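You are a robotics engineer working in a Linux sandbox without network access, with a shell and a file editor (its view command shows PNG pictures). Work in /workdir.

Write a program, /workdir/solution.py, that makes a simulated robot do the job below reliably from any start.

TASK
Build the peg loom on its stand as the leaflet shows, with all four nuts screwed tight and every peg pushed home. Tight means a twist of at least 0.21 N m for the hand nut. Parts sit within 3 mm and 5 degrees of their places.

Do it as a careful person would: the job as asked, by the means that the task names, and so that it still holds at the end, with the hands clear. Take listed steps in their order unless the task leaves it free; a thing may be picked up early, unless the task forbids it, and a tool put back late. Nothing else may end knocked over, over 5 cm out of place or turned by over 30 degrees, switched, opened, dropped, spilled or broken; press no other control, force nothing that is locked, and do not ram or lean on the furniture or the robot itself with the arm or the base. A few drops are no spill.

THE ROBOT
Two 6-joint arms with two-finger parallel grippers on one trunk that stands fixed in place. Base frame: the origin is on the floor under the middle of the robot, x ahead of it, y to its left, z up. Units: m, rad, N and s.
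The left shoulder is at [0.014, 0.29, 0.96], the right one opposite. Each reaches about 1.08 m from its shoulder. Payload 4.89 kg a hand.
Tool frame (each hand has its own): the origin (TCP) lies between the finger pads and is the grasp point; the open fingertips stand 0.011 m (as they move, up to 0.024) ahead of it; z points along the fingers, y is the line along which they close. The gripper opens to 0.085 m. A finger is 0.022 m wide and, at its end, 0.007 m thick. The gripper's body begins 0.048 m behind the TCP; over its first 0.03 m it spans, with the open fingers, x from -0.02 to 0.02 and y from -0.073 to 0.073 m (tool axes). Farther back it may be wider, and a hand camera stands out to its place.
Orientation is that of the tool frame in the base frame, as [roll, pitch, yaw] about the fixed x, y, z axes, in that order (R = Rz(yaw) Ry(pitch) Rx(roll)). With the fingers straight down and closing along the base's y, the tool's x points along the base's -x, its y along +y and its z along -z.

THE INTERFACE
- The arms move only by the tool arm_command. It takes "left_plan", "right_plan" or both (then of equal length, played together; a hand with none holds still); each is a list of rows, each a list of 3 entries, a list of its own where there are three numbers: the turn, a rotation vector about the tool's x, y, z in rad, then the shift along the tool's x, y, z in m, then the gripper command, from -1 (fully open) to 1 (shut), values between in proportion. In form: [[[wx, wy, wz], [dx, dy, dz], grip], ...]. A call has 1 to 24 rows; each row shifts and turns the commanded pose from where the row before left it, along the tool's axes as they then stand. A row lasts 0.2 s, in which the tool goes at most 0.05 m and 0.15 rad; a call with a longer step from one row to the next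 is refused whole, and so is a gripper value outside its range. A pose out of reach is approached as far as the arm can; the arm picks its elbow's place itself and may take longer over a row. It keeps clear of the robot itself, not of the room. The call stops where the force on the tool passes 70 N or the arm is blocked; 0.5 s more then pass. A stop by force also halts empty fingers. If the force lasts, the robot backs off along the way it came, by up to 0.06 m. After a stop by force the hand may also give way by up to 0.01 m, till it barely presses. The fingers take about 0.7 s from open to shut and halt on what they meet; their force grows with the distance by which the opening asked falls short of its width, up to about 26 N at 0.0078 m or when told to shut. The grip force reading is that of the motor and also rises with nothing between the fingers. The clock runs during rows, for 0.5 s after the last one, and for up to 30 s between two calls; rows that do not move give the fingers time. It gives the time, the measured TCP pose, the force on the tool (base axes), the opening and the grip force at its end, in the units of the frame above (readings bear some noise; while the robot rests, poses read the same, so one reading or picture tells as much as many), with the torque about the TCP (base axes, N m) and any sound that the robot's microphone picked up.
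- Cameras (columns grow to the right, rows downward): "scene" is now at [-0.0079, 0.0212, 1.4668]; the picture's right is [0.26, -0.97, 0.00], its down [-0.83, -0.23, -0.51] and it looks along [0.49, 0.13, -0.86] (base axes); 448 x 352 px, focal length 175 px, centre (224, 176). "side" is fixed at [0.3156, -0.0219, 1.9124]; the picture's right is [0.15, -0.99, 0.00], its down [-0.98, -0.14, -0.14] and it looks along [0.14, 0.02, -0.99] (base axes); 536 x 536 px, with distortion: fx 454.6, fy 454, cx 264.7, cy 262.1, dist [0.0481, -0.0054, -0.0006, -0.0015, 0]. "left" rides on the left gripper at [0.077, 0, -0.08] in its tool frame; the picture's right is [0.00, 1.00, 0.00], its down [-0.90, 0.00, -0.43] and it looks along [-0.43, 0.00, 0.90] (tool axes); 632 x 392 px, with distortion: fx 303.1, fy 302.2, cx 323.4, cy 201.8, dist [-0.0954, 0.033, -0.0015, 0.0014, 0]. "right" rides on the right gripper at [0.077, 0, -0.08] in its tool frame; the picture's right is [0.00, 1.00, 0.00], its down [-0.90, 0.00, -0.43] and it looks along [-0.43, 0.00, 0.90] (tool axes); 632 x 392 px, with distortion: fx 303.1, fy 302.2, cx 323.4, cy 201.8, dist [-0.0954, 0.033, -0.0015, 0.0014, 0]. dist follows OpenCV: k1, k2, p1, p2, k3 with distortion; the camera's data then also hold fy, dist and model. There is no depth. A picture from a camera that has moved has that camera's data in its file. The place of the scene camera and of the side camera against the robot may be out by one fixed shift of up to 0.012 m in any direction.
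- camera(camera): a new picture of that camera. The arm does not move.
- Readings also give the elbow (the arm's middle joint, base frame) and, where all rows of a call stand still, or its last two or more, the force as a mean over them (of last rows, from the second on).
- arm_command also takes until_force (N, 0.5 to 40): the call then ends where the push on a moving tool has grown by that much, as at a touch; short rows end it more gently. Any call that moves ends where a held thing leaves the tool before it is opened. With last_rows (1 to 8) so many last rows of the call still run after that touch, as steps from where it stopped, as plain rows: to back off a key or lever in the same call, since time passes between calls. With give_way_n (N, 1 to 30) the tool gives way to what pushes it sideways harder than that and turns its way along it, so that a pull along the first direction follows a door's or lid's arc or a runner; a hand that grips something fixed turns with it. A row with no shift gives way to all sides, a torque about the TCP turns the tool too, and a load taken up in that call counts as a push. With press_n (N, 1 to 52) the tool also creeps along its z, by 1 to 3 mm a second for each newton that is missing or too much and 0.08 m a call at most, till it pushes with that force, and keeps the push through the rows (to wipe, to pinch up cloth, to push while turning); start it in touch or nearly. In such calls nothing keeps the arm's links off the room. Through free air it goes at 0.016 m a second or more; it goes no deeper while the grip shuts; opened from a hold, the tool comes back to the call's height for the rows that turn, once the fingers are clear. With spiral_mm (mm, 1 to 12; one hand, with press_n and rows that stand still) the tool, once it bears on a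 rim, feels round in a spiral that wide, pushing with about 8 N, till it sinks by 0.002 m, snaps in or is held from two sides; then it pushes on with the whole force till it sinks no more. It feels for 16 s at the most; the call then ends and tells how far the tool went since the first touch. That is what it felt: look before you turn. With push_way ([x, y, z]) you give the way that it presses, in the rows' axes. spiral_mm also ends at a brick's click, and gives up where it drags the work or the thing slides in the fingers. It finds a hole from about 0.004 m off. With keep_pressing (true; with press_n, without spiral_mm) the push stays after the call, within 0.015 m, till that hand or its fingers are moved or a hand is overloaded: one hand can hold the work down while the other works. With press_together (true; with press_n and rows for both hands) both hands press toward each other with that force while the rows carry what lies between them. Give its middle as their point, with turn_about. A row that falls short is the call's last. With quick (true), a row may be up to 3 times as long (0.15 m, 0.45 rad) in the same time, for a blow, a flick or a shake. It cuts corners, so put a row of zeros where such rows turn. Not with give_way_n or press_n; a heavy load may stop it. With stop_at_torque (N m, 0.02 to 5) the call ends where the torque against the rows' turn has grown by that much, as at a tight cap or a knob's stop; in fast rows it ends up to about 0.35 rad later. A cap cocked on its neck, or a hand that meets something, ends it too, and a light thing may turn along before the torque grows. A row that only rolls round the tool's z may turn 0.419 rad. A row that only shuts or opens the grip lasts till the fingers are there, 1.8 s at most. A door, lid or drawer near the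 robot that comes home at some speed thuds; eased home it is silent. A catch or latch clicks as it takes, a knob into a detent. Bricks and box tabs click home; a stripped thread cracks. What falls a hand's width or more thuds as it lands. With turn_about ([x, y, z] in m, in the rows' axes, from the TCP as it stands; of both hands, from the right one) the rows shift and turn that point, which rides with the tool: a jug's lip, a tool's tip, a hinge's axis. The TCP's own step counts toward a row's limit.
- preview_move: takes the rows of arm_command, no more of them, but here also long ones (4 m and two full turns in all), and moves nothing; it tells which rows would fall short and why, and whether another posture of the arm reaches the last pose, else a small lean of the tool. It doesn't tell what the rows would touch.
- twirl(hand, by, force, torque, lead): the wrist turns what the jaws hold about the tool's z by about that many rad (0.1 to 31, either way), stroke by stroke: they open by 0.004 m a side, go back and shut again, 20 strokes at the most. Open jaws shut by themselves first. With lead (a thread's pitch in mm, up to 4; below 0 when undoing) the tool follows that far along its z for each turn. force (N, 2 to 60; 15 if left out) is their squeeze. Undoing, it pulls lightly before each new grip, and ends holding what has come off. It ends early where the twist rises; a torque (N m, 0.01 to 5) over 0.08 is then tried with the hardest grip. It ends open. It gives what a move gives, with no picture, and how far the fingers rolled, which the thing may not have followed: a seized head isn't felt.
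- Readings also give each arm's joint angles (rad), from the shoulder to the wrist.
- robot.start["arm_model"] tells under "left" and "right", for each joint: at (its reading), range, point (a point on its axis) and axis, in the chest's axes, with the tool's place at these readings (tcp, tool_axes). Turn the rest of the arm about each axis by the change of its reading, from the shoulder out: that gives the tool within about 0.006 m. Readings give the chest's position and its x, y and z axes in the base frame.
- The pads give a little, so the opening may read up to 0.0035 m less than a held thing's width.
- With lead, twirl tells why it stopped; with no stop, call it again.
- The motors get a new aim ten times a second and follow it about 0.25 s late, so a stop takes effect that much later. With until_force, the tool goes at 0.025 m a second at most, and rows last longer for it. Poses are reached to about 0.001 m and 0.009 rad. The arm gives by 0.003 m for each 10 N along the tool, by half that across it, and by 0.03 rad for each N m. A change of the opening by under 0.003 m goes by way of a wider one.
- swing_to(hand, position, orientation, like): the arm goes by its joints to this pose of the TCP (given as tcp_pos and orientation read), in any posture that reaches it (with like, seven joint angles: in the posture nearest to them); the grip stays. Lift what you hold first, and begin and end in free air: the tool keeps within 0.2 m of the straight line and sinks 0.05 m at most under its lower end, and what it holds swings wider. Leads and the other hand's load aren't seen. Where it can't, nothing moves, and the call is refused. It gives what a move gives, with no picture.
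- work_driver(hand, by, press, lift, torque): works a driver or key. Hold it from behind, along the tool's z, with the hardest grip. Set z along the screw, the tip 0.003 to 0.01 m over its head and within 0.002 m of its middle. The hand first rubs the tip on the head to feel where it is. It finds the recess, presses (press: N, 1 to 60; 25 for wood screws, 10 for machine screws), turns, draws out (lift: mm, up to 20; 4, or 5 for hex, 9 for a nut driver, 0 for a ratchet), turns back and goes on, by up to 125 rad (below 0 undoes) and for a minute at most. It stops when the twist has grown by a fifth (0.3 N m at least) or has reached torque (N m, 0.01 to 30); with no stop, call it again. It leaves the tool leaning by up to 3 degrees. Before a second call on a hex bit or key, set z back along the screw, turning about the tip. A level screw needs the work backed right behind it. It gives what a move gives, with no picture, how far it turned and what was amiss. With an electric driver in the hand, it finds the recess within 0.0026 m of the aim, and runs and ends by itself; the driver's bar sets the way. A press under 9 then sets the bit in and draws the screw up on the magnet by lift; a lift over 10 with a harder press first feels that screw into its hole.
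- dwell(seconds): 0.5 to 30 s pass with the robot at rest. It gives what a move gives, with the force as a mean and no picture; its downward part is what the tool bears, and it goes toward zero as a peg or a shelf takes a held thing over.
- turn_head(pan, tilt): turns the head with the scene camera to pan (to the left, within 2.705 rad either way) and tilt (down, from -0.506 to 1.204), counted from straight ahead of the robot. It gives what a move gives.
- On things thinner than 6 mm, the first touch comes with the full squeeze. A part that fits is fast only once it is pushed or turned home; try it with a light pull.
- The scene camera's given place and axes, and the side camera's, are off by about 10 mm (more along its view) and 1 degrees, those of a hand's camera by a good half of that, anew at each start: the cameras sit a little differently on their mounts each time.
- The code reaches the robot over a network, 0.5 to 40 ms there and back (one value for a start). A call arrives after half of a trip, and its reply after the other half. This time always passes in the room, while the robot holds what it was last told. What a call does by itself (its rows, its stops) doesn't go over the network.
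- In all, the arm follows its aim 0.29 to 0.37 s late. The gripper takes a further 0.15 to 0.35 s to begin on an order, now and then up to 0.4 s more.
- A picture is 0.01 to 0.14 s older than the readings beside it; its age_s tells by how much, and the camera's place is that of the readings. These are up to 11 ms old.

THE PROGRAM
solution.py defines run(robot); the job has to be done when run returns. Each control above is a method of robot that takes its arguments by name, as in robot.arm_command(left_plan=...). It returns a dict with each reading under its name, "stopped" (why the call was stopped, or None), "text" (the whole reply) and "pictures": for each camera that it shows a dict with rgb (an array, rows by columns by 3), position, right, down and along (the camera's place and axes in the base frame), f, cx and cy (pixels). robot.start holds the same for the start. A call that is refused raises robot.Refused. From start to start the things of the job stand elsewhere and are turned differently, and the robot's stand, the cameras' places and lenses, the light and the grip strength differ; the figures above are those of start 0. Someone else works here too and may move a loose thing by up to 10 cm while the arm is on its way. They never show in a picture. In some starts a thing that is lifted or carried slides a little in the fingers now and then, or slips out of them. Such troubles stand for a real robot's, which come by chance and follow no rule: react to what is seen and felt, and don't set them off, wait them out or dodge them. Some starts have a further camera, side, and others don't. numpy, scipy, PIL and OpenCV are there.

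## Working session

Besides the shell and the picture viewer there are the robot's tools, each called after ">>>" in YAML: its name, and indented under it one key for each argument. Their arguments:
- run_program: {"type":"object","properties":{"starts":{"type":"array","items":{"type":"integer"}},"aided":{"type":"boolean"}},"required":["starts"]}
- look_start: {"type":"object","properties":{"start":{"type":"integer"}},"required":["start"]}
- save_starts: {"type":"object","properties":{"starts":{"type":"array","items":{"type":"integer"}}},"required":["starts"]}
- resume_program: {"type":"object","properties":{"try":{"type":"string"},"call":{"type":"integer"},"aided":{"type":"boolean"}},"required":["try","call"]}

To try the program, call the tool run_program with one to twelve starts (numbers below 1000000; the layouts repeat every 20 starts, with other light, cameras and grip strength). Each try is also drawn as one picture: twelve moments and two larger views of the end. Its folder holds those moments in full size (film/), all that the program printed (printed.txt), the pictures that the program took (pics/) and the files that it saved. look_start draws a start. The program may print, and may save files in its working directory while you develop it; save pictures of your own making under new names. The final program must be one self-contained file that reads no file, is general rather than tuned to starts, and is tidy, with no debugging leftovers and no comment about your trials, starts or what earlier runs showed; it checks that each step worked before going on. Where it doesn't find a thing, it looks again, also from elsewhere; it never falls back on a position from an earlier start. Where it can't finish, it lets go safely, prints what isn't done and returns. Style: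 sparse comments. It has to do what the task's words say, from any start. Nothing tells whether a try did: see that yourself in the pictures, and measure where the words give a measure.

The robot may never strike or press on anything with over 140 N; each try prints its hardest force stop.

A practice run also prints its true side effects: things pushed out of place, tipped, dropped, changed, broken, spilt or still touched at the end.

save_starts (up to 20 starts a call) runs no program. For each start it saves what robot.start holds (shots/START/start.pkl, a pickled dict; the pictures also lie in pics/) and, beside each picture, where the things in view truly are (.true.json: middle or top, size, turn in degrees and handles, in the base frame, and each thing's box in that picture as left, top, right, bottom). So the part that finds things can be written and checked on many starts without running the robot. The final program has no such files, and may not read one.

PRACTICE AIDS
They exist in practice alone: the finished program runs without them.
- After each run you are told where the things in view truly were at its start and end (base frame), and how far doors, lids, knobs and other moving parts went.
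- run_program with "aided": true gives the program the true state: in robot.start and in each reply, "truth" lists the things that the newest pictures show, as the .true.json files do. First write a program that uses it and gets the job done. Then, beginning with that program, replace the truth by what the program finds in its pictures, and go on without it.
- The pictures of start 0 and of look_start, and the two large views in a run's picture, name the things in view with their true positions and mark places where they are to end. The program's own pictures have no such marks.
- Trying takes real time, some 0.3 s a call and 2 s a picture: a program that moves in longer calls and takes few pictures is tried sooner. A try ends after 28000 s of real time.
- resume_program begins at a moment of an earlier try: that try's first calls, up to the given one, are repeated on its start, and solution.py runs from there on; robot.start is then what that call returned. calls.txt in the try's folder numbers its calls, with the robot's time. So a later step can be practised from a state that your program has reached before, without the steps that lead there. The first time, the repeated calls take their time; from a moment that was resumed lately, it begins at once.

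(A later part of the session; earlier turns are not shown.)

```bash
cd /workdir; ls; wc -l src/*; ls runs | tail -30
```

```text
__pycache__
base.py
cal0.py
collect.py
dev.py
devtail.py
e2_applied.py
ed.py
full.py
kin.py
lg.py
lint.py
m0.pkl
meas.py
mk.py
mon.txt
mont.py
o0.txt
o1.txt
o2.txt
o3.txt
off.py
pics
runs
scen.sh
shots
showdata.py
showlog.py
solution.py
src
src_bak1
src_bak2
start0
t1.py
t10.py
t11.py
t12.py
t13.py
t14.py
t15.py
t16.py
t17.py
t18.py
t19.py
t2.py
t20.py
t21.py
t22.py
t23.py
t24.py
t25.py
t26.py
t3.py
t4.py
t5.py
t6.py
t7.py
t8.py
t9.py
v
x1.py
x2.py
x3.py
x4.py
x5.py
   75 src/a_geom.py
  185 src/aa_shapes.py
  113 src/b_view.py
  290 src/bb_fit.py
  180 src/c_arm.py
  183 src/d_bench.py
  706 src/e_build.py
 1732 total
029_start0
030_start0
030_start2
030_start5
031_start2
032_start0
032_start2
033_start0
033_start42
033_start46
033_start47
033_start49
033_start55
034_start0
034_start21
034_start22
034_start3
034_start42
034_start47
034_start49
034_start5
034_start55
036_start15
036_start21
036_start22
036_start24
036_start3
036_start33
036_start46
036_start49
```

```bash
cd /workdir; cat src/a_geom.py src/aa_shapes.py src/b_view.py
```

```text
"""Builds the peg loom: rails, bars, nuts, lease rods, then the pegs of the far and of the near bar."""
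import itertools
import re

import cv2
import numpy as np
from scipy import ndimage
from scipy.optimize import least_squares
from scipy.spatial import ConvexHull, cKDTree
from scipy.spatial.transform import Rotation

X, Y, Z = np.eye(3)
norm = np.linalg.norm


class Trouble(Exception):
    """A step did not work and may be tried again."""


def turn(v):
    return cv2.Rodrigues(np.asarray(v, float))[0]


def rotvec(R):
    return Rotation.from_matrix(R).as_rotvec()


def wrap(a, period=2 * np.pi):
    return (a + period / 2) % period - period / 2


def heading(v):
    return np.arctan2(v[1], v[0])


def swing(a, b):
    """The rotation vector of the least turn from direction a to b."""
    axis = np.cross(a, b)
    return axis / max(norm(axis), 1e-12) * np.arctan2(norm(axis), a @ b)


def pose(p, R=np.eye(3)):
    T = np.eye(4)
    T[:3, :3], T[:3, 3] = R, p
    return T


def inverse(T):
    return pose(-T[:3, :3].T @ T[:3, 3], T[:3, :3].T)


def apply(T, points):
    return np.asarray(points, float) @ T[:3, :3].T + T[:3, 3]


def shifted(T, d):
    return pose(T[:3, 3] + d, T[:3, :3])


def backed(T, distance):
    return shifted(T, -distance * T[:3, 2])


def spun(T, angle):
    return pose(T[:3, 3], turn(angle * Z) @ T[:3, :3])


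def tool(yaw, pitch=0.0):
    """Fingers down, the camera behind the direction yaw; a positive pitch makes it look down more steeply."""
    return turn(yaw * Z) @ turn((np.pi + pitch) * Y)



def ramp(value, low, high):
    return np.clip((value - low) / (high - low), 0, 1)


class Solid:
    """A convex piece: its corners, points all over it, and the outlines that a camera sees on it."""

    def __init__(self, corners, cloud):
        self.corners, self.cloud, self.outlines = corners, cloud, []

    def show(self, points, contrast, facing=None, mark=False):
        self.outlines.append((np.array(points, float), np.array(contrast, float), facing, mark))
        return self

    def moved(self, T):
        solid = Solid(apply(T, self.corners), apply(T, self.cloud))
        for points, contrast, facing, mark in self.outlines:
            solid.show(apply(T, points), contrast, None if facing is None else T[:3, :3] @ facing, mark)
        return solid


def grid(*axes):
    return np.array(list(itertools.product(*axes)), float)


def circle(r, z, x=0.0, y=0.0):
    a = np.linspace(0, 2 * np.pi, 48, endpoint=False)
    return np.c_[x + r * np.cos(a), y + r * np.sin(a), np.full(48, z)]


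def box(x, y, z, spacing=0.008):
    cloud = grid(*(np.linspace(low, high, int(np.ceil((high - low) / spacing)) + 1) for low, high in (x, y, z)))
    return Solid(grid(x, y, z), cloud[((cloud == cloud.min(0)) | (cloud == cloud.max(0))).any(1)])


def lathe(*profile):
    corners = np.concatenate([circle(r, z) for z, r in profile])
    levels = np.linspace(profile[0][0], profile[-1][0], int((profile[-1][0] - profile[0][0]) / 0.007) + 2)
    return Solid(corners, np.concatenate([circle(np.interp(z, *zip(*profile)), z)[::4] for z in levels]))


def span(half, middle=0.0):
    return middle - half, middle + half


class Shape:
    """rests lists the ways in which it can lie, as a turn and the height of its origin; the first is upright."""

    def __init__(self, name, colour, solids, rests=((0 * X, 0.0),)):
        self.name, self.colour, self.solids = name, colour, solids
        self.rests = [pose(z * Z, turn(v)) for v, z in rests]
        self.cloud = np.concatenate([solid.cloud for solid in solids])
        self.half = np.abs(self.cloud).max(0)
        self.long = bool(self.half[0] > 0.1)


DARK, TAN = (0, -1, 0), (1, -0.5, -0.5)
STUDS = grid((0.082, -0.082), (0.1, -0.1))
PEG_HOLES = 0.031 * np.arange(-2, 3)


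def make_stand():
    solids = [box(span(0.025), span(0.085), (0, 0.0165)).show(grid(span(0.025), span(0.085), [0.0165]), (1, -0.7, 0), Z)]
    for y in (0.1, -0.1):
        solids.append(box(span(0.105), span(0.0175, y), (0, 0.02)).show(grid(span(0.105), span(0.0175, y), [0.02]), (1, -0.7, 0), Z))
    solids += [lathe((0.02, 0.004), (0.065, 0.004)).moved(pose([x, y, 0])) for x, y in STUDS]
    return Shape('stand', 'warm', solids)


def make_beam(name, colour, contrast, length, width, stud, notches=(), blind=()):
    x, y, z = span(length / 2), span(width / 2), span(0.009)
    solid = box(x, y, z)
    for side in (1, -1):
        solid.show(grid(x, [side * y[1]], z), contrast, side * Y).show(grid(x, y, [side * z[1]]), contrast, side * Z)
        for at in (stud, -stud):
            solid.show(circle(0.0044, side * z[1], at), DARK, side * Z, True)
        for at in notches:
            solid.show(grid(span(0.0063, at), [side * y[1]], (0.001, 0.009)), DARK, side * Y, True)
    for at in notches:
        solid.show(grid(span(0.0063, at), y, [z[1]]), (0, 0, -1), Z, True)
    for at in blind:
        solid.show(circle(0.004, z[1], at), DARK, Z, True)
    rests = [(0 * X, 0.009), (np.pi / 2 * X, y[1]), (-np.pi / 2 * X, y[1]), (np.pi * X, 0.009)]
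    return Shape(name, colour, [solid], rests)


def make_nut():
    """A knob with six lobes on a brass boss."""
    knob, boss = lathe((-0.0045, 0.016), (0.009, 0.016)), lathe((-0.009, 0.009), (-0.0045, 0.009))
    lobes = 0.0143 + 0.0016 * np.cos(np.arange(48) * np.pi / 4)
    knob.show(circle(lobes, 0.009), (0, 0, 1), Z).show(circle(0.005, 0.009), (0, -0.5, -0.5), Z, True)
    knob.show(circle(lobes, -0.0045), (0, 0, 1), -Z).show(knob.corners[knob.corners[:, 1] > 0.005] * (0.92, 0.92, 1), (0, 0, 1), Y)
    boss.show(circle(0.009, -0.009), (1, 0, -1), -Z, True).show(boss.corners[boss.corners[:, 1] > 0], (1, 0, -1), Y)
    return Shape('nut', 'pale', [knob, boss], [(0 * X, 0.009), (np.pi / 2 * X, 0.015), (np.pi * X, 0.009)])


def make_peg():
    profiles = (((-0.0195, 0.003), (-0.0185, 0.0039), (-0.0065, 0.0039)), ((-0.0065, 0.0065), (-0.0035, 0.0065), (0.0005, 0.005)),
                ((0.0005, 0.005), (0.0065, 0.0065), (0.0165, 0.0065), (0.0195, 0.0047)))
    solids = [solid.show(solid.corners, TAN) for solid in (lathe(*profile) for profile in profiles)]
    return Shape('peg', 'warm', solids, [(0 * X, 0.0195), (np.pi / 2 * Y, 0.0065)])


def make_rod():
    solid = lathe((-0.12, 0.006), (0.12, 0.006))
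    return Shape('rod', 'warm', [solid.show(solid.corners, TAN).moved(pose(0 * X, turn(np.pi / 2 * Y)))], [(0 * X, 0.014)])


def make_stud():
    solid = lathe((0.056, 0.004), (0.064, 0.004), (0.065, 0.0032))
    return Shape('stud', 'pale', [solid.show(solid.corners, (0, -0.8, 1))])


def make_block():
    solid = box(span(0.105), span(0.04), (0, 0.018)).show(grid(span(0.105), span(0.04), [0.018]), (-0.5, 0, 1), Z)
    for x, y in grid(0.044 * np.arange(-2, 3), span(0.023)):
        solid.show(circle(0.0043, 0.018, x, y), DARK, Z, True)
    return Shape('block', 'teal', [solid])


def make_leaflet():
    """Its origin is the middle of the lower edge; x points to the back."""
    strips = [box((0, 0), span(0.213), (z, z + 0.052), 0.011).moved(pose(0 * X, turn(0.45 * Y))) for z in np.arange(6) * 0.052]
    return Shape('leaflet', 'pale', strips)


STAND, STUD, BLOCK, LEAFLET = make_stand(), make_stud(), make_block(), make_leaflet()
NUT, PEG, ROD = make_nut(), make_peg(), make_rod()
RAIL = make_beam('rail', 'pale', (1, 0, 0), 0.21, 0.026, 0.082, notches=(0.026, -0.026))
BAR = make_beam('bar', 'green', (0, 1, -0.6), 0.236, 0.028, 0.1, blind=PEG_HOLES)
RACK = Shape('rack', 'warm', [box(span(0.07), span(0.009), (0, 0.006))] + [box(span(0.007, x), span(0.035), (0, 0.02)) for x in (0.072, -0.072)])


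def hand_boxes(opening):
    """The gripper with its camera and wrist, as lower and upper corners in the tool frame."""
    y = opening / 2
    tip = np.sqrt(0.0575 ** 2 - (y - 0.0057) ** 2) - 0.033
    finger = [(0.011, y, y + 0.0105, tip - 0.015, tip), (0.011, y, y + 0.0145, tip - 0.0375, tip - 0.015),
              (0.015, y, y + 0.031, tip - 0.052, tip - 0.0375), (0.02, y, min(y + 0.043, 0.073), tip - 0.075, tip - 0.052)]
    boxes = [((-x, side * y0, z0), (x, side * y1, z1)) for x, y0, y1, z0, z1 in finger for side in (1, -1)]
    boxes += [((-0.02, -0.07, -0.095), (0.02, 0.07, -0.048)), ((-0.04, -0.04, -0.14), (0.04, 0.04, -0.068)),
              ((0.03, -0.028, -0.125), (0.102, 0.028, -0.064)), ((-0.06, -0.06, -0.36), (0.06, 0.06, -0.14))]
    return np.sort(boxes, axis=1)


class Thing:
    def __init__(self, shape, T):
        self.shape, self.T, self.seat, self.astray = shape, T, None, False

    @property
    def axis(self):
        return self.T[:3, 0 if self.shape.long else 2]

    @property
    def upright(self):
        return self.shape is ROD or self.T[2, 2] > 0.9

    @property
    def inverted(self):
        return self.shape is not ROD and self.T[2, 2] < -0.5

    @property
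    def p(self):
        return self.T[:3, 3]

    @property
    def cloud(self):
        return apply(self.T, self.shape.cloud)


KIT = {RAIL: 2, BAR: 2, ROD: 2, NUT: 4, PEG: 10}
ENTRY = {RAIL: 0.045, BAR: 0.027, NUT: 0.009, ROD: 0.009, PEG: 0.013}
PUSH = {RAIL: 8, BAR: 8, NUT: 4, ROD: 6, PEG: 8}
HOME = {RAIL: 0.0035, BAR: 0.0035, NUT: 0.0079, ROD: 0.0035, PEG: 0.0025}
HUE = {RAIL: 'pine', BAR: 'green', NUT: 'ivory', ROD: 'orange', PEG: 'tan'}
NUT_SEAT, THREAD, PITCH, FACET = 0.065, 0.0076, 0.00125, np.pi / 6
TWIST_AIM, TWIST_LEAST = 0.3, 0.24
ACROSS = turn(np.pi / 2 * Z)
STEPS = ([(RAIL, pose([0, y, 0.029])) for y in (0.1, -0.1)] + [(BAR, pose([x, 0, 0.047], ACROSS)) for x in (0.082, -0.082)]
         + [(NUT, pose([x, y, NUT_SEAT])) for x, y in STUDS] + [(ROD, pose([x, 0, 0.035], ACROSS)) for x in (0.026, -0.026)]
         + [(PEG, pose([x, y, 0.0625])) for x in (0.082, -0.082) for y in PEG_HOLES])

HIGH, WRIST_STEP = 1.15, 0.009
CAMERA, GAZE = np.array([0.077, 0, -0.08]), np.array([-0.43, 0, 0.903])
VANTAGES = ((0, 0.3, 0, 0.34), (1.3, 0.1, 0.05, 0.31), (-1.3, 0.1, -0.05, 0.31), (-1.3, 0.35, 0.08, 0.26), (0, -0.2, -0.08, 0.26), (0, 0.1, 0.07, 0.21),
            (1.3, 0.35, -0.08, 0.27), (0.6, 0, 0, 0.36), (-0.6, 0, 0, 0.36), (0, -0.3, 0.08, 0.33), (2.4, 0.5, 0, 0.3), (-2.4, 0.5, 0, 0.3))
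CLOSE_VANTAGES = [(yaw, pitch, 0, 0.22) for pitch in (0.1, -0.15, 0.4) for yaw in (-0.7, 0.8, 2.3, -2.2)]


COLOURS = {
    'table': lambda red, blue, light: ramp(np.hypot(red, blue), 0.09, 0.05),
    'warm': lambda red, blue, light: ramp(red, 0.05, 0.11) * ramp(red - blue, -0.08, -0.02),
    'pale': lambda red, blue, light: ramp(red, 0.04, 0.09) * ramp(light * np.exp(-red), 0.65, 0.95),
    'green': lambda red, blue, light: ramp(blue, -0.05, -0.11) * ramp(red, 0.08, 0.02),
    'tan': lambda red, blue, light: ramp(red - blue, 0.2, 0.3) * ramp(red, 0.06, 0.12) * ramp(red + blue, 0.24, 0.17),
    'pine': lambda red, blue, light: ramp(red, 0.05, 0.1) * ramp(red + blue, 0.26, 0.19),
    'ivory': lambda red, blue, light: ramp(red, 0.05, 0.1) * ramp(red - blue, 0.38, 0.26),
    'orange': lambda red, blue, light: ramp(red, 0.2, 0.3) * ramp(0.4 * red - blue, 0.36, 0.44),
    'teal': lambda red, blue, light: ramp(red - blue, -0.15, -0.3),
}


def table_tone(rgb):
    """The table's colour for a camera: the greenest of those that fill a good part of its picture."""
    soft = cv2.GaussianBlur(np.float32(rgb), (0, 0), 0.8)[::4, ::4] + 6
    hue = np.log(soft[..., ::2] / soft[..., 1:2])[soft[..., 1] > 40]
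    counts, red, blue = np.histogram2d(*hue.T, bins=60, range=[(-0.6, 0.6)] * 2)
    share = ndimage.uniform_filter(counts, 3)
    i, j = min(np.argwhere((share == ndimage.maximum_filter(share, 5)) & (share > 0.15 * share.max())), key=sum)
    return np.array([red[i], blue[j]]) + 0.01


class View:
    """One picture of a hand camera, freed of distortion, with the hand's pose when it was taken."""

    def __init__(self, picture, arm):
        self.arm, self.hand, self.width = arm, arm.T, arm.width
        u, _, vt = np.linalg.svd(np.array([picture[k] for k in ('right', 'down', 'along')]).T)
        self.given = pose(picture['position'], u @ vt)
        self.K = np.array([[picture['f'], 0, picture['cx']], [0, picture.get('fy', picture['f']), picture['cy']], [0, 0, 1]])
        rgb = np.ascontiguousarray(picture['rgb'])
        self.size = rgb.shape[1::-1]
        maps = cv2.initUndistortRectifyMap(self.K, np.array(picture.get('dist', np.zeros(5)), float), None, self.K, self.size, cv2.CV_32FC1)
        self.rgb = cv2.remap(rgb.astype(np.float32), *maps, cv2.INTER_CUBIC, borderMode=cv2.BORDER_REPLICATE).clip(0, 255)
        self.remount(arm.mount)
        self.blank_fingers()
        self.balance()

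    def blank_fingers(self):
        self.blind = np.full(self.size[::-1], 9, np.float32)
        self.blind[3:-3, 3:-3] = 0
        for low, high in hand_boxes(self.width)[:8]:
            self.paint(self.blind, apply(self.hand, grid(*zip(low, high))), 9, 5 if self.arm.mount.any() else 25)

    def balance(self):
        """Refers the colours to that of the table close by."""
        soft = cv2.GaussianBlur(self.rgb, (0, 0), 0.8) + 6
        hue = np.log(soft[..., ::2] / soft[..., 1:2])
        usable = (self.blind == 0) & (soft[..., 1] > 40)
        for width in (0.06, 0.04, 0.025):
            weight = np.exp(-0.5 * ((hue[::4, ::4] - self.arm.tone) ** 2).sum(2) / width ** 2) * usable[::4, ::4]
            if weight.mean() > 0.05:
                self.arm.tone = (hue[::4, ::4] * weight[..., None]).sum((0, 1)) / weight.sum()
        table = np.float32(usable & (norm(hue - self.arm.tone, axis=2) < 0.05))[::4, ::4]
        level = np.median(soft[::4, ::4, 1][table > 0]) if table.any() else 128
        mean = np.float32(level * np.exp([self.arm.tone[0], 0, self.arm.tone[1]]))
        blur = lambda image: cv2.GaussianBlur(image, (0, 0), 7)
        local = (blur(soft[::4, ::4] * table[..., None]) + 0.02 * mean) / (blur(table)[..., None] + 0.02)
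        # Wood that is overexposed turns white; it gets back some of its red.
        self.plain = soft / mean
        self.plain[..., 0] *= 1 + 0.25 * ramp(soft.min(2), 190, 250)
        self.relative = soft / cv2.resize(local, self.size)
        self.clipped, self.masks = soft[..., 0] > 256, {}

    def mask(self, colour):
        """How much each pixel looks like a colour, from 0 to 1."""
        if colour not in self.masks:
            light = self.relative[..., 1]
            red, blue = np.log(self.relative[..., 0] / light), np.log(self.relative[..., 2] / light)
            red = np.where(self.clipped, np.maximum(red, np.maximum(blue, 0.12)), red)
            self.masks[colour] = np.float32(COLOURS[colour](red, blue, light))
        return self.masks[colour]

    def paint(self, image, corners, value, rim):
        corners = corners[(corners - self.p) @ self.T[:3, 2] > 0.004]
        if len(corners):
            hull = cv2.convexHull(self.project(corners).round().clip(-20000, 20000).astype(np.int32))
            cv2.fillConvexPoly(image, hull, value)
            cv2.polylines(image, [hull], True, value, rim)

    def cover(self, things, image=None):
        """For each pixel, the top of the highest known solid on or next to it."""
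        layer = np.zeros_like(self.blind)
        for corners in sorted((apply(t.T, s.corners) for t in things for s in t.shape.solids), key=lambda c: c[:, 2].max()):
            self.paint(layer, corners, corners[:, 2].max(), 4)
        return np.maximum(layer, self.blind if image is None else image)

    def remount(self, mount):
        self.T = self.given @ pose(mount[:3], turn(mount[3:]))
        self.p = self.T[:3, 3]
        self.P = self.K @ inverse(self.T)[:3]

    def project(self, points):
        h = (np.reshape(points, (-1, 3)) @ self.P[:, :3].T + self.P[:, 3]).reshape(np.shape(points))
        return h[..., :2] / np.maximum(h[..., 2:], 1e-3)

    def shows(self, thing):
        return np.mean(self.sample(self.blind, self.project(thing.cloud[::7]), 9) == 0)

    def onto(self, uv, z):
        """Where the rays of these pixels meet the height z."""
        uv = np.asarray(uv, float)
        rays = np.concatenate([uv, np.ones(uv.shape[:-1] + (1,))], -1) @ np.linalg.inv(self.P[:, :3]).T
        return self.p + rays * (z - self.p[2]) / np.minimum(rays[..., 2:], -1e-3)

    @staticmethod
    def sample(image, uv, outside=0):
        flat = uv.reshape(-1, uv.shape[-2], 2).astype(np.float32)
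        return cv2.remap(image, flat, None, cv2.INTER_LINEAR, borderValue=outside).reshape(uv.shape[:-1] + image.shape[2:])
```

```bash
cd /workdir; cat src/bb_fit.py src/c_arm.py
```

```text
FLAT, UPRIGHT, FREE = np.eye(6)[[0, 1, 5]], np.eye(6)[[0, 1, 2, 5]], np.eye(6)


def nudged(T, twist):
    return pose(T[:3, 3] + twist[:3], turn(twist[3:]) @ T[:3, :3])


def outline(view, points, flat):
    """Evenly spaced points on the picture outline of a face or a convex solid, with the outward normals."""
    uv = view.project(points)
    ring = np.argsort(heading((uv - uv.mean(0)).T)) if flat else cv2.convexHull(uv.astype(np.float32), returnPoints=False)[:, 0]
    ring = np.r_[ring, ring[0]]
    sides = np.diff(uv[ring], axis=0)
    lengths = norm(sides, axis=1) + 1e-9
    ends = np.cumsum(lengths)
    count = int(np.clip(ends[-1] / 3, 14, 200))
    at = (np.arange(count) + 0.5) / count * ends[-1]
    i = np.searchsorted(ends, at)
    share = ((ends[i] - at) / lengths[i])[:, None]
    return points[ring[i]] * share + points[ring[i + 1]] * (1 - share), (sides[i] / lengths[i, None])[:, ::-1] * (1, -1)


class Edges:
    """The visible outlines of a thing in one view, matched to the edges of the picture within reach (m)."""

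    def __init__(self, view, thing, cover, reach):
        self.view, self.bore = view, thing.shape is NUT and thing.T[2, 2] > 0.6
        pieces = [(np.zeros((0, 3)), np.zeros((0, 2)), np.zeros((0, 5)))]
        for solid in thing.shape.solids:
            top = apply(thing.T, solid.corners)[:, 2].max()
            for points, contrast, facing, mark in solid.outlines:
                points = apply(thing.T, points)
                if facing is not None:
                    facing, sight = thing.T[:3, :3] @ facing, view.p - points.mean(0)
                    if facing @ sight < (0.25 if facing[2] > 0.6 else 0.5 if mark and len(points) > 4 else 1) * norm(sight):
                        continue
                if ((points - view.p) @ view.T[:3, 2]).min() > 0.02:
                    points, normals = outline(view, points, facing is not None and np.ptp(points @ facing) < 1e-6)
                    pieces.append((points, normals, np.tile([*contrast, top, mark], (len(points), 1))))
        points, normals, extra = map(np.concatenate, zip(*pieces))
        uv = view.project(points)
        if len(points):
            seen = view.sample(view.cover([thing], cover), uv, 9) < extra[:, 3] + 0.002
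            on_edge = (np.abs(apply(inverse(thing.T), points)) > thing.shape.half - 1e-5).sum(1) > 1
            seen &= ~(on_edge & (extra[:, 4] > 0))
            points, normals, extra, uv = points[seen], normals[seen], extra[seen], uv[seen]
        self.points, self.normals, self.mark = apply(inverse(thing.T), points), normals, extra[:, 4] > 0
        self.found, self.weight, self.hit = uv, np.zeros(len(uv)), np.zeros(len(uv), bool)
        if len(points):
            self.match(uv, extra[:, :3], view.K[0, 0] / norm(points - view.p, axis=1).mean(), reach)

    def match(self, uv, contrast, scale, reach):
        reach = int(np.clip(reach * scale, 2, 24) + 0.5)
        along = np.arange(-reach - 1, reach + 1.1, 0.5)
        line = uv[:, None] + self.normals[:, None] * along[:, None]
        rgb = self.view.sample(self.view.plain, line)
        signal = np.einsum('ntc,nc->nt', rgb, contrast)
        fall = (signal[:, :-4] - signal[:, 4:]) / (rgb[:, 2:-2].mean(2) + 0.5)
        inside = np.where(self.mark[:, None], 1, 1 - self.view.sample(self.view.mask('table'), line[:, 2:-2] - 2 * self.normals[:, None]))
        rows, offsets = np.arange(len(uv)), along[2:-2]
        best = np.argmax(fall * inside * np.exp(-0.5 * (offsets / reach) ** 2), axis=1)
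        for _ in range(2):
            best = best.clip(1, len(offsets) - 2)
            slope = signal[:, :-4] - signal[:, 4:]
            before, peak, after = (slope[rows, best + k] for k in (-1, 0, 1))
            offset = offsets[best] + np.clip(0.25 * (after - before) / np.maximum(2 * peak - before - after, 1e-6), -0.5, 0.5)
            best = best + (after > peak) - (before > peak)
        best = best.clip(0, len(offsets) - 1)
        self.weight = ramp(fall[rows, best], 0.025, 0.07) * inside[rows, best]
        if self.bore and self.mark.any():
            # The brass ring may look light or dark, so only the bore's middle counts, not its size.
            circle = np.c_[self.normals, np.ones(len(uv))][self.mark]
            offset[self.mark] -= np.clip(np.linalg.lstsq(circle, offset[self.mark], rcond=None)[0][2], -0.0012 * scale, 0.0012 * scale)
        self.found = uv + self.normals * offset[:, None]
        self.hit = (self.weight > 0.3) & (np.abs(offset) < 0.7 + 0.0004 * scale)

    def offsets(self, T):
        return ((self.view.project(apply(T, self.points)) - self.found) * self.normals).sum(1)

    def misfit(self, T):
        return self.offsets(T) * self.weight * (1 + self.mark)


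class Fit:
    """Moves a thing along the given freedoms until its outlines lie on the edges of the views."""

    def __init__(self, thing, views, others, freedoms=FLAT, reach=0.005):
        self.shape, self.T = thing.shape, thing.T
        covers = [view.cover(others) for view in views]
        for width in [w for w in (0.012, 0.008, 0.005, 0.003, 0.002, 0.0015) if w <= reach] if len(freedoms) else []:
            edges, start = [Edges(view, self, cover, width) for view, cover in zip(views, covers)], self.T
            scale = freedoms / np.repeat([1000, 1000 * norm(self.shape.half)], 3)
            misfit = lambda x: np.concatenate([e.misfit(nudged(start, x @ scale)) for e in edges] + [0.1 * x])
            step = least_squares(misfit, np.zeros(len(scale)), loss='soft_l1' if width > 0.003 else 'cauchy', f_scale=0.6, xtol=1e-3, ftol=1e-4).x
            self.T = nudged(start, step @ scale)
        self.edges = [Edges(view, self, cover, 0.002) for view, cover in zip(views, covers)]
        hit, mark = (np.concatenate([getattr(e, name) for e in self.edges]) for name in ('hit', 'mark'))
        self.count = len(hit)
        self.quality = hit[~mark].sum() / ((~mark).sum() + 5)
        self.marks = (hit[mark].sum() + 2) / (mark.sum() + 4)
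        self.score = (hit - 0.5) @ (1 + 2 * mark) / (len(hit) + 20)
        self.p = self.T[:3, 3]
        on_side = self.shape in (RAIL, BAR) and abs(self.T[2, 2]) < 0.5
        self.good = self.quality > (0.55 if self.shape.long else 0.4) and (self.marks > 0.35 or on_side and self.quality > 0.75)

    def weakest(self):
        """The share of matching edges for the shift or turn on the table that has the least of them."""
        moves = [nudged(self.T, twist) for twist in FLAT / np.repeat([1000, 1000 * norm(self.shape.half)], 3)]
        J = np.concatenate([np.array([e.offsets(T) - e.offsets(self.T) for T in moves]).T for e in self.edges])
        hit = np.concatenate([e.hit for e in self.edges])
        return np.linalg.eigvals(np.linalg.solve(J.T @ J + 10 * np.eye(3), J[hit].T @ J[hit])).real.min()


def best_fit(thing, views, others, freedoms=FLAT, reach=0.005):
    """As Fit, but also tries a nut's other lobes, the other end of a nut or peg that lies, and a bar's next holes."""
    standing = abs(thing.T[2, 2]) > 0.5
    angles = (0, FACET) if thing.shape is NUT and standing else (0, np.pi) if thing.shape in (NUT, PEG) and not standing else (0,)
    fits = [Fit(Thing(thing.shape, spun(thing.T, a)), views, others, freedoms, reach) for a in angles]
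    if thing.shape is BAR and fits[0].marks < 0.85:
        fits += [Fit(Thing(BAR, fits[0].T @ pose(x * X)), views, others, freedoms, 0.005) for x in PEG_HOLES[1::2]]
    return max(fits, key=lambda fit: fit.score + 0.03 * (fit is fits[0] and thing.shape is BAR))


class Map:
    """What the views show at one height, on a square grid around a centre."""

    def __init__(self, views, centre, half, pitch, z, others=(), floor=0.0):
        steps = np.arange(-int(half / pitch), int(half / pitch) + 1) * pitch
        self.points = np.stack([*np.meshgrid(centre[0] + steps, centre[1] + steps), np.full((len(steps),) * 2, z)], -1).astype(np.float32)
        self.views, self.uv = views, [view.project(self.points).astype(np.float32) for view in views]
        self.valid = np.array([view.sample(view.cover(others), uv, 9) < floor + 0.003 for view, uv in zip(views, self.uv)])
        self.seen = self.valid.any(0)

    def layers(self, colour):
        return np.array([view.sample(view.mask(colour), uv) for view, uv in zip(self.views, self.uv)]) * self.valid

    def mean(self, colour):
        return (self.layers(colour).sum(0) / np.maximum(self.valid.sum(0), 1)).astype(np.float32)


def template(shape, T, pitch):
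    """The shape's foot and a ring around it, as two kernels."""
    n = int((norm(shape.half[:2] if T[2, 2] > 0.9 else shape.half) + 0.014) / pitch) + 1
    foot, whole = np.zeros((2, 2 * n + 1, 2 * n + 1), np.uint8)
    for solid in shape.solids:
        cloud = apply(T, solid.cloud)
        for image, points in ((foot, cloud[cloud[:, 2] < 0.05]), (whole, cloud)):
            if len(points):
                cv2.fillConvexPoly(image, cv2.convexHull(((points[:, :2] / pitch + n) * 16).astype(np.int32)), 1, shift=4)
    away = lambda image: cv2.distanceTransform(1 - image, cv2.DIST_L2, 3) * pitch
    foot = cv2.erode(foot, np.ones((3, 3))) if min(shape.half[:2]) > 3 * pitch else foot
    ring = (away(foot) < 0.008 + 2 * pitch) & (away(whole) > 0.002)
    return np.float32(foot / foot.sum()), np.float32(ring / ring.sum())


def candidates(shape, rest, views, others, table, centre, radius, least=0.35, most=16):
    """Poses on the table at which the shape, in one way of resting, matches the colours."""
    extent = np.abs(apply(rest, shape.cloud)).max(0)
    pitch = 0.004 if min(shape.half[:2]) > 0.01 and shape is not NUT else 0.002 if shape is PEG else 0.003
    level = 0 if shape is LEAFLET else max(rest[2, 3], 0.006 if rest[2, 3] else 0.01)
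    area = Map(views, centre, radius + max(extent[:2]), pitch, table + level, others, table)
    bare = np.maximum(area.layers('table'), area.layers('teal') * (shape is not BLOCK)).max(0)
    inside, outside = (area.mean(shape.colour) * (1 - bare) - 0.5) * area.seen, (bare - 0.5) * area.seen
    period = 2 * np.pi if shape is LEAFLET else np.pi
    yaws = [0.0] if shape in (NUT, PEG) and abs(rest[2, 2]) > 0.9 else np.arange(0, period, min(2 * pitch / max(extent[:2]), 0.26))
    best, angle = np.full(bare.shape, -1.0), np.zeros(bare.shape)
    for yaw in yaws:
        foot, ring = template(shape, pose(0 * X, turn(yaw * Z)) @ rest, pitch)
        score = sum(cv2.filter2D(np.float32(image), -1, kernel, borderType=cv2.BORDER_CONSTANT) for image, kernel in ((inside, foot), (outside, ring)))
        angle[score > best] = yaw
        best = np.maximum(best, score)
    peaks = np.argwhere((best > least) & (best == ndimage.maximum_filter(best, 2 * int(0.012 / pitch) + 1)))
    peaks = sorted(map(tuple, peaks), key=lambda i: -best[i])[:most]
    return [(best[i], pose([*area.points[i][:2], table], turn(angle[i] * Z)) @ rest) for i in peaks]


def calibrate(arm, views, things, landmarks, table):
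    """Finds how the camera sits on the hand, with the landmarks' poses; gives the table's height and the misfit."""
    for reach in (0.012, 0.005, 0.002):
        matches = []
        for view, (i, thing) in itertools.product(views, enumerate(landmarks)):
            if view.shows(thing) > 0.4:
                fit = Fit(thing, [view], [t for t in things if t is not thing], UPRIGHT if reach > 0.005 else FLAT, reach)
                if fit.quality > 0.55 and fit.count > 60:
                    matches.append((i, fit.edges[0]))
        if len({id(edges.view) for _, edges in matches}) < 4:
            raise Trouble(f'the {arm.side} camera saw too little to be calibrated')

        def unpack(x):
            for view in views:
                view.remount(x[:6])
            return [nudged(thing.T, twist @ FLAT + x[6] * np.eye(6)[2]) for thing, twist in zip(landmarks, x[7:].reshape(-1, 3))]

        def misfit(x):
            poses = unpack(x)
            return np.concatenate([edges.misfit(poses[i]) for i, edges in matches] + [30 * x])

        start = np.r_[arm.mount, np.zeros(1 + 3 * len(landmarks))]
        result = least_squares(misfit, start, loss='soft_l1' if reach > 0.005 else 'cauchy', f_scale=0.6, x_scale='jac', ftol=1e-4)
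        for thing, T in zip(landmarks, unpack(result.x)):
            thing.T = T
        arm.mount, table = result.x[:6], table + result.x[6]
        for view in views:
            view.blank_fingers()
    return table, np.median(np.abs(result.fun))


def find(shape, views, others, table, centre, radius, most):
    """Verified poses of a shape on the table, the best first."""
    fits = []
    for rest in shape.rests:
        for _, T in candidates(shape, rest, views, others, table, centre, radius, most=most):
            thing = Thing(shape, T)
            near = sorted((v for v in views if v.shows(thing) > 0.5), key=lambda v: norm(v.p - thing.p))[:5]
            if near and shape is ROD:
                thing.T = Fit(thing, near, others, UPRIGHT).T
                thing.T[2, 3] = table + (0.018 if thing.p[2] > table + 0.012 else 0.006)
            if near:
                fits.append(best_fit(thing, near, others))
    kept = []
    for fit in sorted(fits, key=lambda f: -f.score):
        if fit.good and all(not overlap(fit, other) for other in kept):
            kept.append(fit)
    return kept


def colour_volume(colour, views, others, cells, table, allowed):
    """How much the views agree that each cell holds a colour which neither a known thing nor the room accounts for."""
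    votes, count = 0, 0
    for view in views:
        uv, mask = view.project(cells), view.mask(colour)
        alike = [t for t in others if t.shape is RACK and colour != 'orange' or view.sample(mask, view.project(t.cloud)).mean() > 0.25 * view.shows(t)]
        pixels = np.stack(np.meshgrid(*(np.arange(2, n, 4) for n in view.size)), -1)
        room = np.float32(~allowed(view.onto(pixels, table).reshape(-1, 3))).reshape(pixels.shape[:2])
        known = cv2.dilate(view.cover(alike) + cv2.resize(room, view.size), np.ones((5, 5)))
        match, fresh = view.sample(mask, uv), view.sample(known, uv) == 0
        visible = view.sample(view.cover(others), uv, 9) < cells[..., 2] + 0.003
        votes, count = votes + visible * (match * fresh - 1.5 * (1 - match)), count + visible
    return np.float32(votes / np.maximum(count, 2.5))


def best_line(volume, length, slope):
    """The stretch of that length on which a volume is highest, as its mean, middle and direction, all in cells."""
    rng, sure = np.random.default_rng(0), np.argwhere(volume > max(0.5 * volume.max(), 0.2))
    if not len(sure):
        return 0, 0 * X, X
    first, second = sure[rng.integers(len(sure), size=(2, 4000))]
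    middle, way = first + 0.0, np.where(norm(second - first, axis=1)[:, None] < length, second - first, 0) + rng.normal(0, 0.5, first.shape)
    for spread in (0, 2, 1, 0.5, 0.3):
        way = way / norm(way[:, :2], axis=1)[:, None]
        way[:, 2] = way[:, 2].clip(-slope, slope)
        way = way / norm(way, axis=1)[:, None]
        points = middle[:, None] + way[:, None] * np.linspace(-0.5, 0.5, 25)[:, None] * length
        means = ndimage.map_coordinates(volume, points.T, order=1, cval=-1).mean(0) - 0.1 * np.abs(way[:, 2])
        best = np.argsort(-means)[:40]
        result = means[best[0]], middle[best[0]], way[best[0]]
        middle, way = np.tile(middle[best], (40, 1)), np.tile(way[best], (40, 1))
        middle = middle + rng.normal(0, spread or 1, middle.shape) + way * rng.normal(0, length * (spread or 3) / 15, (len(way), 1))
        way = way + rng.normal(0, 2 * (spread or 1) / length, way.shape)
    return result


def find_astray(shape, views, others, table, centre, allowed):
    """A part that lies on or against other things, and how sure that is."""
    pitch, radius = (0.004, 0.28) if shape.long else (0.003, 0.18)
    steps = np.arange(-radius, radius, pitch)
    cells = np.stack(np.meshgrid(centre[0] + steps, centre[1] + steps, table + np.arange(0.001, 0.1, pitch), indexing='ij'), -1)
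    volume = colour_volume(HUE[shape], views, others, cells, table, allowed)
    volume[~allowed(cells[:, :, 0].reshape(-1, 3)).reshape(volume.shape[:2])] = -0.1
    support = cKDTree(np.concatenate([thing.cloud for thing in others if thing.shape is not LEAFLET]))
    high = (cells[..., 2] > table + 0.035) & (volume > 0) & (not shape.long)
    volume[high] *= support.query(cells[high])[0] < 0.035
    volume = ndimage.gaussian_filter(volume, 0.3 * shape.half.min() / pitch, mode='nearest')
    mean, middle, way = best_line(volume, 1.8 * shape.half.max() / pitch, 1.5 if shape is PEG else 0.5)
    if mean < 0.15:
        return None, 0
    along = turn(heading(way) * Z) @ turn(-np.arcsin(way[2]) * Y)
    turns = {PEG: (np.pi / 2 * Y, -np.pi / 2 * Y), ROD: [0 * X], NUT: (0 * X, np.pi / 2 * X, np.pi * X)}.get(shape, np.arange(4)[:, None] * np.pi / 2 * X)
    rough = [Thing(shape, pose(cells[0, 0, 0] + pitch * middle, along @ turn(v))) for v in turns]
    fit = max((best_fit(thing, views, others, FREE, 0.008) for thing in rough), key=lambda f: f.score)
    part = Thing(shape, fit.T) if fit.good else rough[0]
    part.astray = True
    return part, mean + 0.5 * fit.good


def overlap(a, b):
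    inside = np.abs(apply(inverse(a.T) @ b.T, b.shape.cloud)) < a.shape.half + 0.001
    return inside.all(1).mean() > 0.1


class Arm:
    def __init__(self, robot, side):
        self.robot, self.side = robot, side
        model = robot.start['arm_model'][side]
        self.joints = [i for i, axis in enumerate(model['axis']) if any(axis)]
        self.home, self.limits, points, axes = (np.array(model[k])[self.joints] for k in ('at', 'range', 'point', 'axis'))
        chest = pose(robot.start['chest position'], np.array(robot.start['chest axes']).T)
        self.points = apply(chest, points)
        self.axes = axes / norm(axes, axis=1)[:, None] @ chest[:3, :3].T
        self.tip = chest @ pose(model['tcp'], np.array(model['tool_axes']).T)
        # The last joint is counted so that it grows as the hand rolls about its z.
        self.signs = np.r_[np.ones(5), np.sign(self.axes[5] @ self.tip[:3, 2])]
        self.axes, self.home, self.limits = self.axes * self.signs[:, None], self.home * self.signs, np.sort(self.limits * self.signs[:, None])
        self.park = pose(self.points[0] * (1, 1, 0) + (0.3, np.sign(self.points[0, 1]) * 0.18, HIGH), tool(0))
        self.mount, self.tone = np.zeros(6), table_tone(robot.start['pictures'][side]['rgb'])
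        self.order = -1.0
        self.load, self.hold, self.grip_width = None, np.eye(4), 0.0
        self.read(robot.start)

    def read(self, reply):
        get = lambda key: np.array(reply[f'{self.side}_{key}'], float)
        self.T = pose(get('tcp_pos'), Rotation.from_euler('xyz', get('orientation')).as_matrix())
        self.p, self.R = self.T[:3, 3], self.T[:3, :3]
        self.q = get('joint angles')[self.joints] * self.signs
        self.width, self.force, self.torque = float(get('width')), get('contact_force'), get('ft_torque')
        self.stopped = reply['stopped']
        if self.load:
            self.load.T = self.T @ self.hold

    @property
    def holding(self):
        return self.load is not None and self.width > max(self.grip_width - 0.0065, 0.004)

    def look(self):
        return View(self.robot.camera(camera=self.side)['pictures'][self.side], self)

    def distance(self, p):
        return norm((p - self.points[0])[:2])

    def chain(self, q):
        """The tool's pose and each joint's point and axis."""
        R, t, points, axes = np.eye(3), np.zeros(3), [], []
        for point, axis, angle in zip(self.points, self.axes, q - self.home):
            points.append(R @ point + t)
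            axes.append(R @ axis)
            R = R @ turn(axis * angle)
            t = points[-1] - R @ point
        return pose(t, R) @ self.tip, np.array(points), np.array(axes)

    def guess(self, T):
        q = self.home.copy()
        pan = wrap(heading(T[:3, 3] - self.points[0]) - heading(self.tip[:3, 3] - self.points[0]))
        level = turn(swing(T[:3, 2], -Z)) @ T[:3, 1]
        q[0] += pan * self.axes[0, 2]
        q[5] = wrap(q[5] + (heading(level) - heading(self.tip[:3, 1]) - pan) * self.axes[5, 2])
        return q

    def solve(self, T):
        """Joint angles for a pose with the elbow up and some margin to every limit, or None."""
        q = self.guess(T)
        for _ in range(25):
            now, points, axes = self.chain(q)
            error = np.r_[T[:3, 3] - now[:3, 3], rotvec(T[:3, :3] @ now[:3, :3].T)]
            if norm(error) < 5e-4:
                q[5] = wrap(q[5])
                inside = np.all(q > self.limits[:, 0] + 0.05) and np.all(q < self.limits[:, 1] - 0.05)
                return q if inside and 0.4 < q[4] < np.pi - 0.4 else None
            J = np.c_[np.cross(axes, now[:3, 3] - points), axes].T
            step = np.linalg.solve(J.T @ J + 1e-5 * np.eye(6), J.T @ error)
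            q += step * min(1, 0.5 / np.abs(step).max())
            q[2] = np.clip(q[2], 0.22, self.limits[2, 1] - 0.06)
        return None

    def reaches(self, *poses):
        """Whether the arm can go through these poses; near its body the robot itself is asked."""
        angles = [self.solve(T) for T in poses]
        if any(q is None for q in angles) or np.ptp([q[5] for q in angles]) > 2:
            return False
        if all(T[0, 3] > 0.4 and T[2, 2] < -0.9 for T in poses):
            return True
        high = [shifted(T, max(1.05 - T[2, 3], 0) * Z) for T in (self.T, poses[0])]
        way = self.line(*high, self.twist_to(angles[0]))
        way = high[:1] + way[::-len(way) // 6][::-1] + list(poses)
        short = self.robot.preview_move(**{self.side + '_plan': self.rows(way)}).get(self.side + ' hand would fall short')
        return all(int(row) <= len(way) - len(poses) for row in re.findall(r'\d+', (short or '').split('(')[0]))

    def line(self, A, B, twist=None, step=0.04):
        """Poses from A to B; twist picks the way round about the tool's axis."""
        lean = swing(A[:3, 2], B[:3, 2])
        roll = heading((turn(lean) @ A[:3, :3]).T @ B[:3, 0])
        if twist is not None:
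            roll = twist + wrap(roll - twist)
        way = B[:3, 3] - A[:3, 3]
        n = int(max(norm(way) / step, np.hypot(norm(lean), roll) / 0.14)) + 1
        return [pose(A[:3, 3] + way * t, turn(lean * t) @ A[:3, :3] @ turn(roll * t * Z)) for t in np.arange(1, n + 1) / n]

    def twist_to(self, q):
        """The roll about the tool's axis that keeps the wrist within its range on the way to q."""
        return -(q - self.q)[[0, 5]] @ np.sign(self.axes[[0, 5], 2])

    def rows(self, poses):
        steps = [inverse(A) @ B for A, B in zip([self.T] + poses, poses)]
        return [[rotvec(S[:3, :3]).tolist(), S[:3, 3].tolist(), self.order] for S in steps]

    def still(self, count):
        return [[[0, 0, 0], [0, 0, 0], self.order]] * count

    def play(self, rows, **options):
        """Plays rows; False if they ended at the touch or twist asked for."""
        for i in range(0, len(rows), 24):
            self.read(self.robot.arm_command(**{self.side + '_plan': rows[i:i + 24]}, **options))
            if self.load and not self.holding:
                raise Trouble(f'the {self.load.shape.name} has slipped out')
            if self.stopped and not (options and 'asked' in self.stopped or 'spiral_mm' in options and not re.search('limit|left the', self.stopped)):
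                raise Trouble(self.stopped)
            if self.stopped:
                return False
        return True

    def follow(self, path):
        self.play(self.rows(path) + self.still(3))
        if norm(self.p - path[-1][:3, 3]) > 0.02:
            raise Trouble(f'the {self.side} arm fell short')

    def steady(self, T):
        """The nearest pose that the wrist can hold: it turns in steps about each of the tool's axes."""
        error = rotvec(self.R.T @ T[:3, :3])
        return pose(T[:3, 3], self.R @ turn(WRIST_STEP * np.round(error / WRIST_STEP) * (np.abs(error) > 0.56 * WRIST_STEP)))

    def step(self, T, step=0.02, **options):
        return self.play(self.rows(self.line(self.T, self.steady(T), step=step)) + self.still(3), **options)

    def settle(self, T, tolerance, tries=10):
        """Corrects the pose in free air until the point between the fingertips is within tolerance."""
        for i in range(tries + 1):
            near = self.steady(T)
            error = apply(T, 0.025 * Z) - apply(pose(self.p, near[:3, :3]), 0.025 * Z)
            if i == tries or norm(error * (1, 1, 0.3)) < tolerance + 0.00005 * i and np.allclose(near[:3, :3], self.R):
                break
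            self.step(pose(self.p + error, T[:3, :3]))
        if norm(error) > tolerance + 0.003:
            raise Trouble(f'the {self.side} hand does not get there')

    def advance(self, T, way, force, step=0.004):
        """Goes to T along way, or until it meets something with that force; gives the distance left."""
        for _ in range(6):
            left = (T[:3, 3] - self.p) @ way
            if left < 0.0006 or not self.step(shifted(T, -max(left - 0.015, 0) * way), step, until_force=force):
                break
        return (T[:3, 3] - self.p) @ way

    def press(self, force, rows=8, **options):
        """Pushes down until the hand bears with that force and sinks no more."""
        for _ in range(8):
            before = self.p[2]
            self.play(self.still(rows), press_n=force, push_way=(-self.R[2]).tolist(), **options)
            if options or before - self.p[2] < 0.004 and self.force[2] > 0.6 * force:
                return

    def relax(self, free):
        """Gives way until the hand bears no more than it did in free air."""
        for _ in range(3):
            push = self.R.T @ (self.force - free)
            if norm(push) < 2.5:
                return
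            self.play([[[0, 0, 0], (push * (0.00012, 0.00012, 0.00027)).clip(-0.008, 0.008).tolist(), self.order]] + self.still(3))

    def roll(self, angle, rate=0.4, lead=0.0, **options):
        """Turns about the tool's axis by at most rate in a row, and goes along it by lead for each full turn."""
        count = int(abs(angle) / rate) + 1
        return self.play([[[0, 0, angle / count], [0, 0, lead * angle / count / (2 * np.pi)], self.order]] * count + self.still(2), **options)

    def set_opening(self, width):
        self.order = float(np.clip(1 - 2 * width / 0.085, -1, 1))

    def grip(self, width):
        self.set_opening(width)
        self.play(self.still(3))
```

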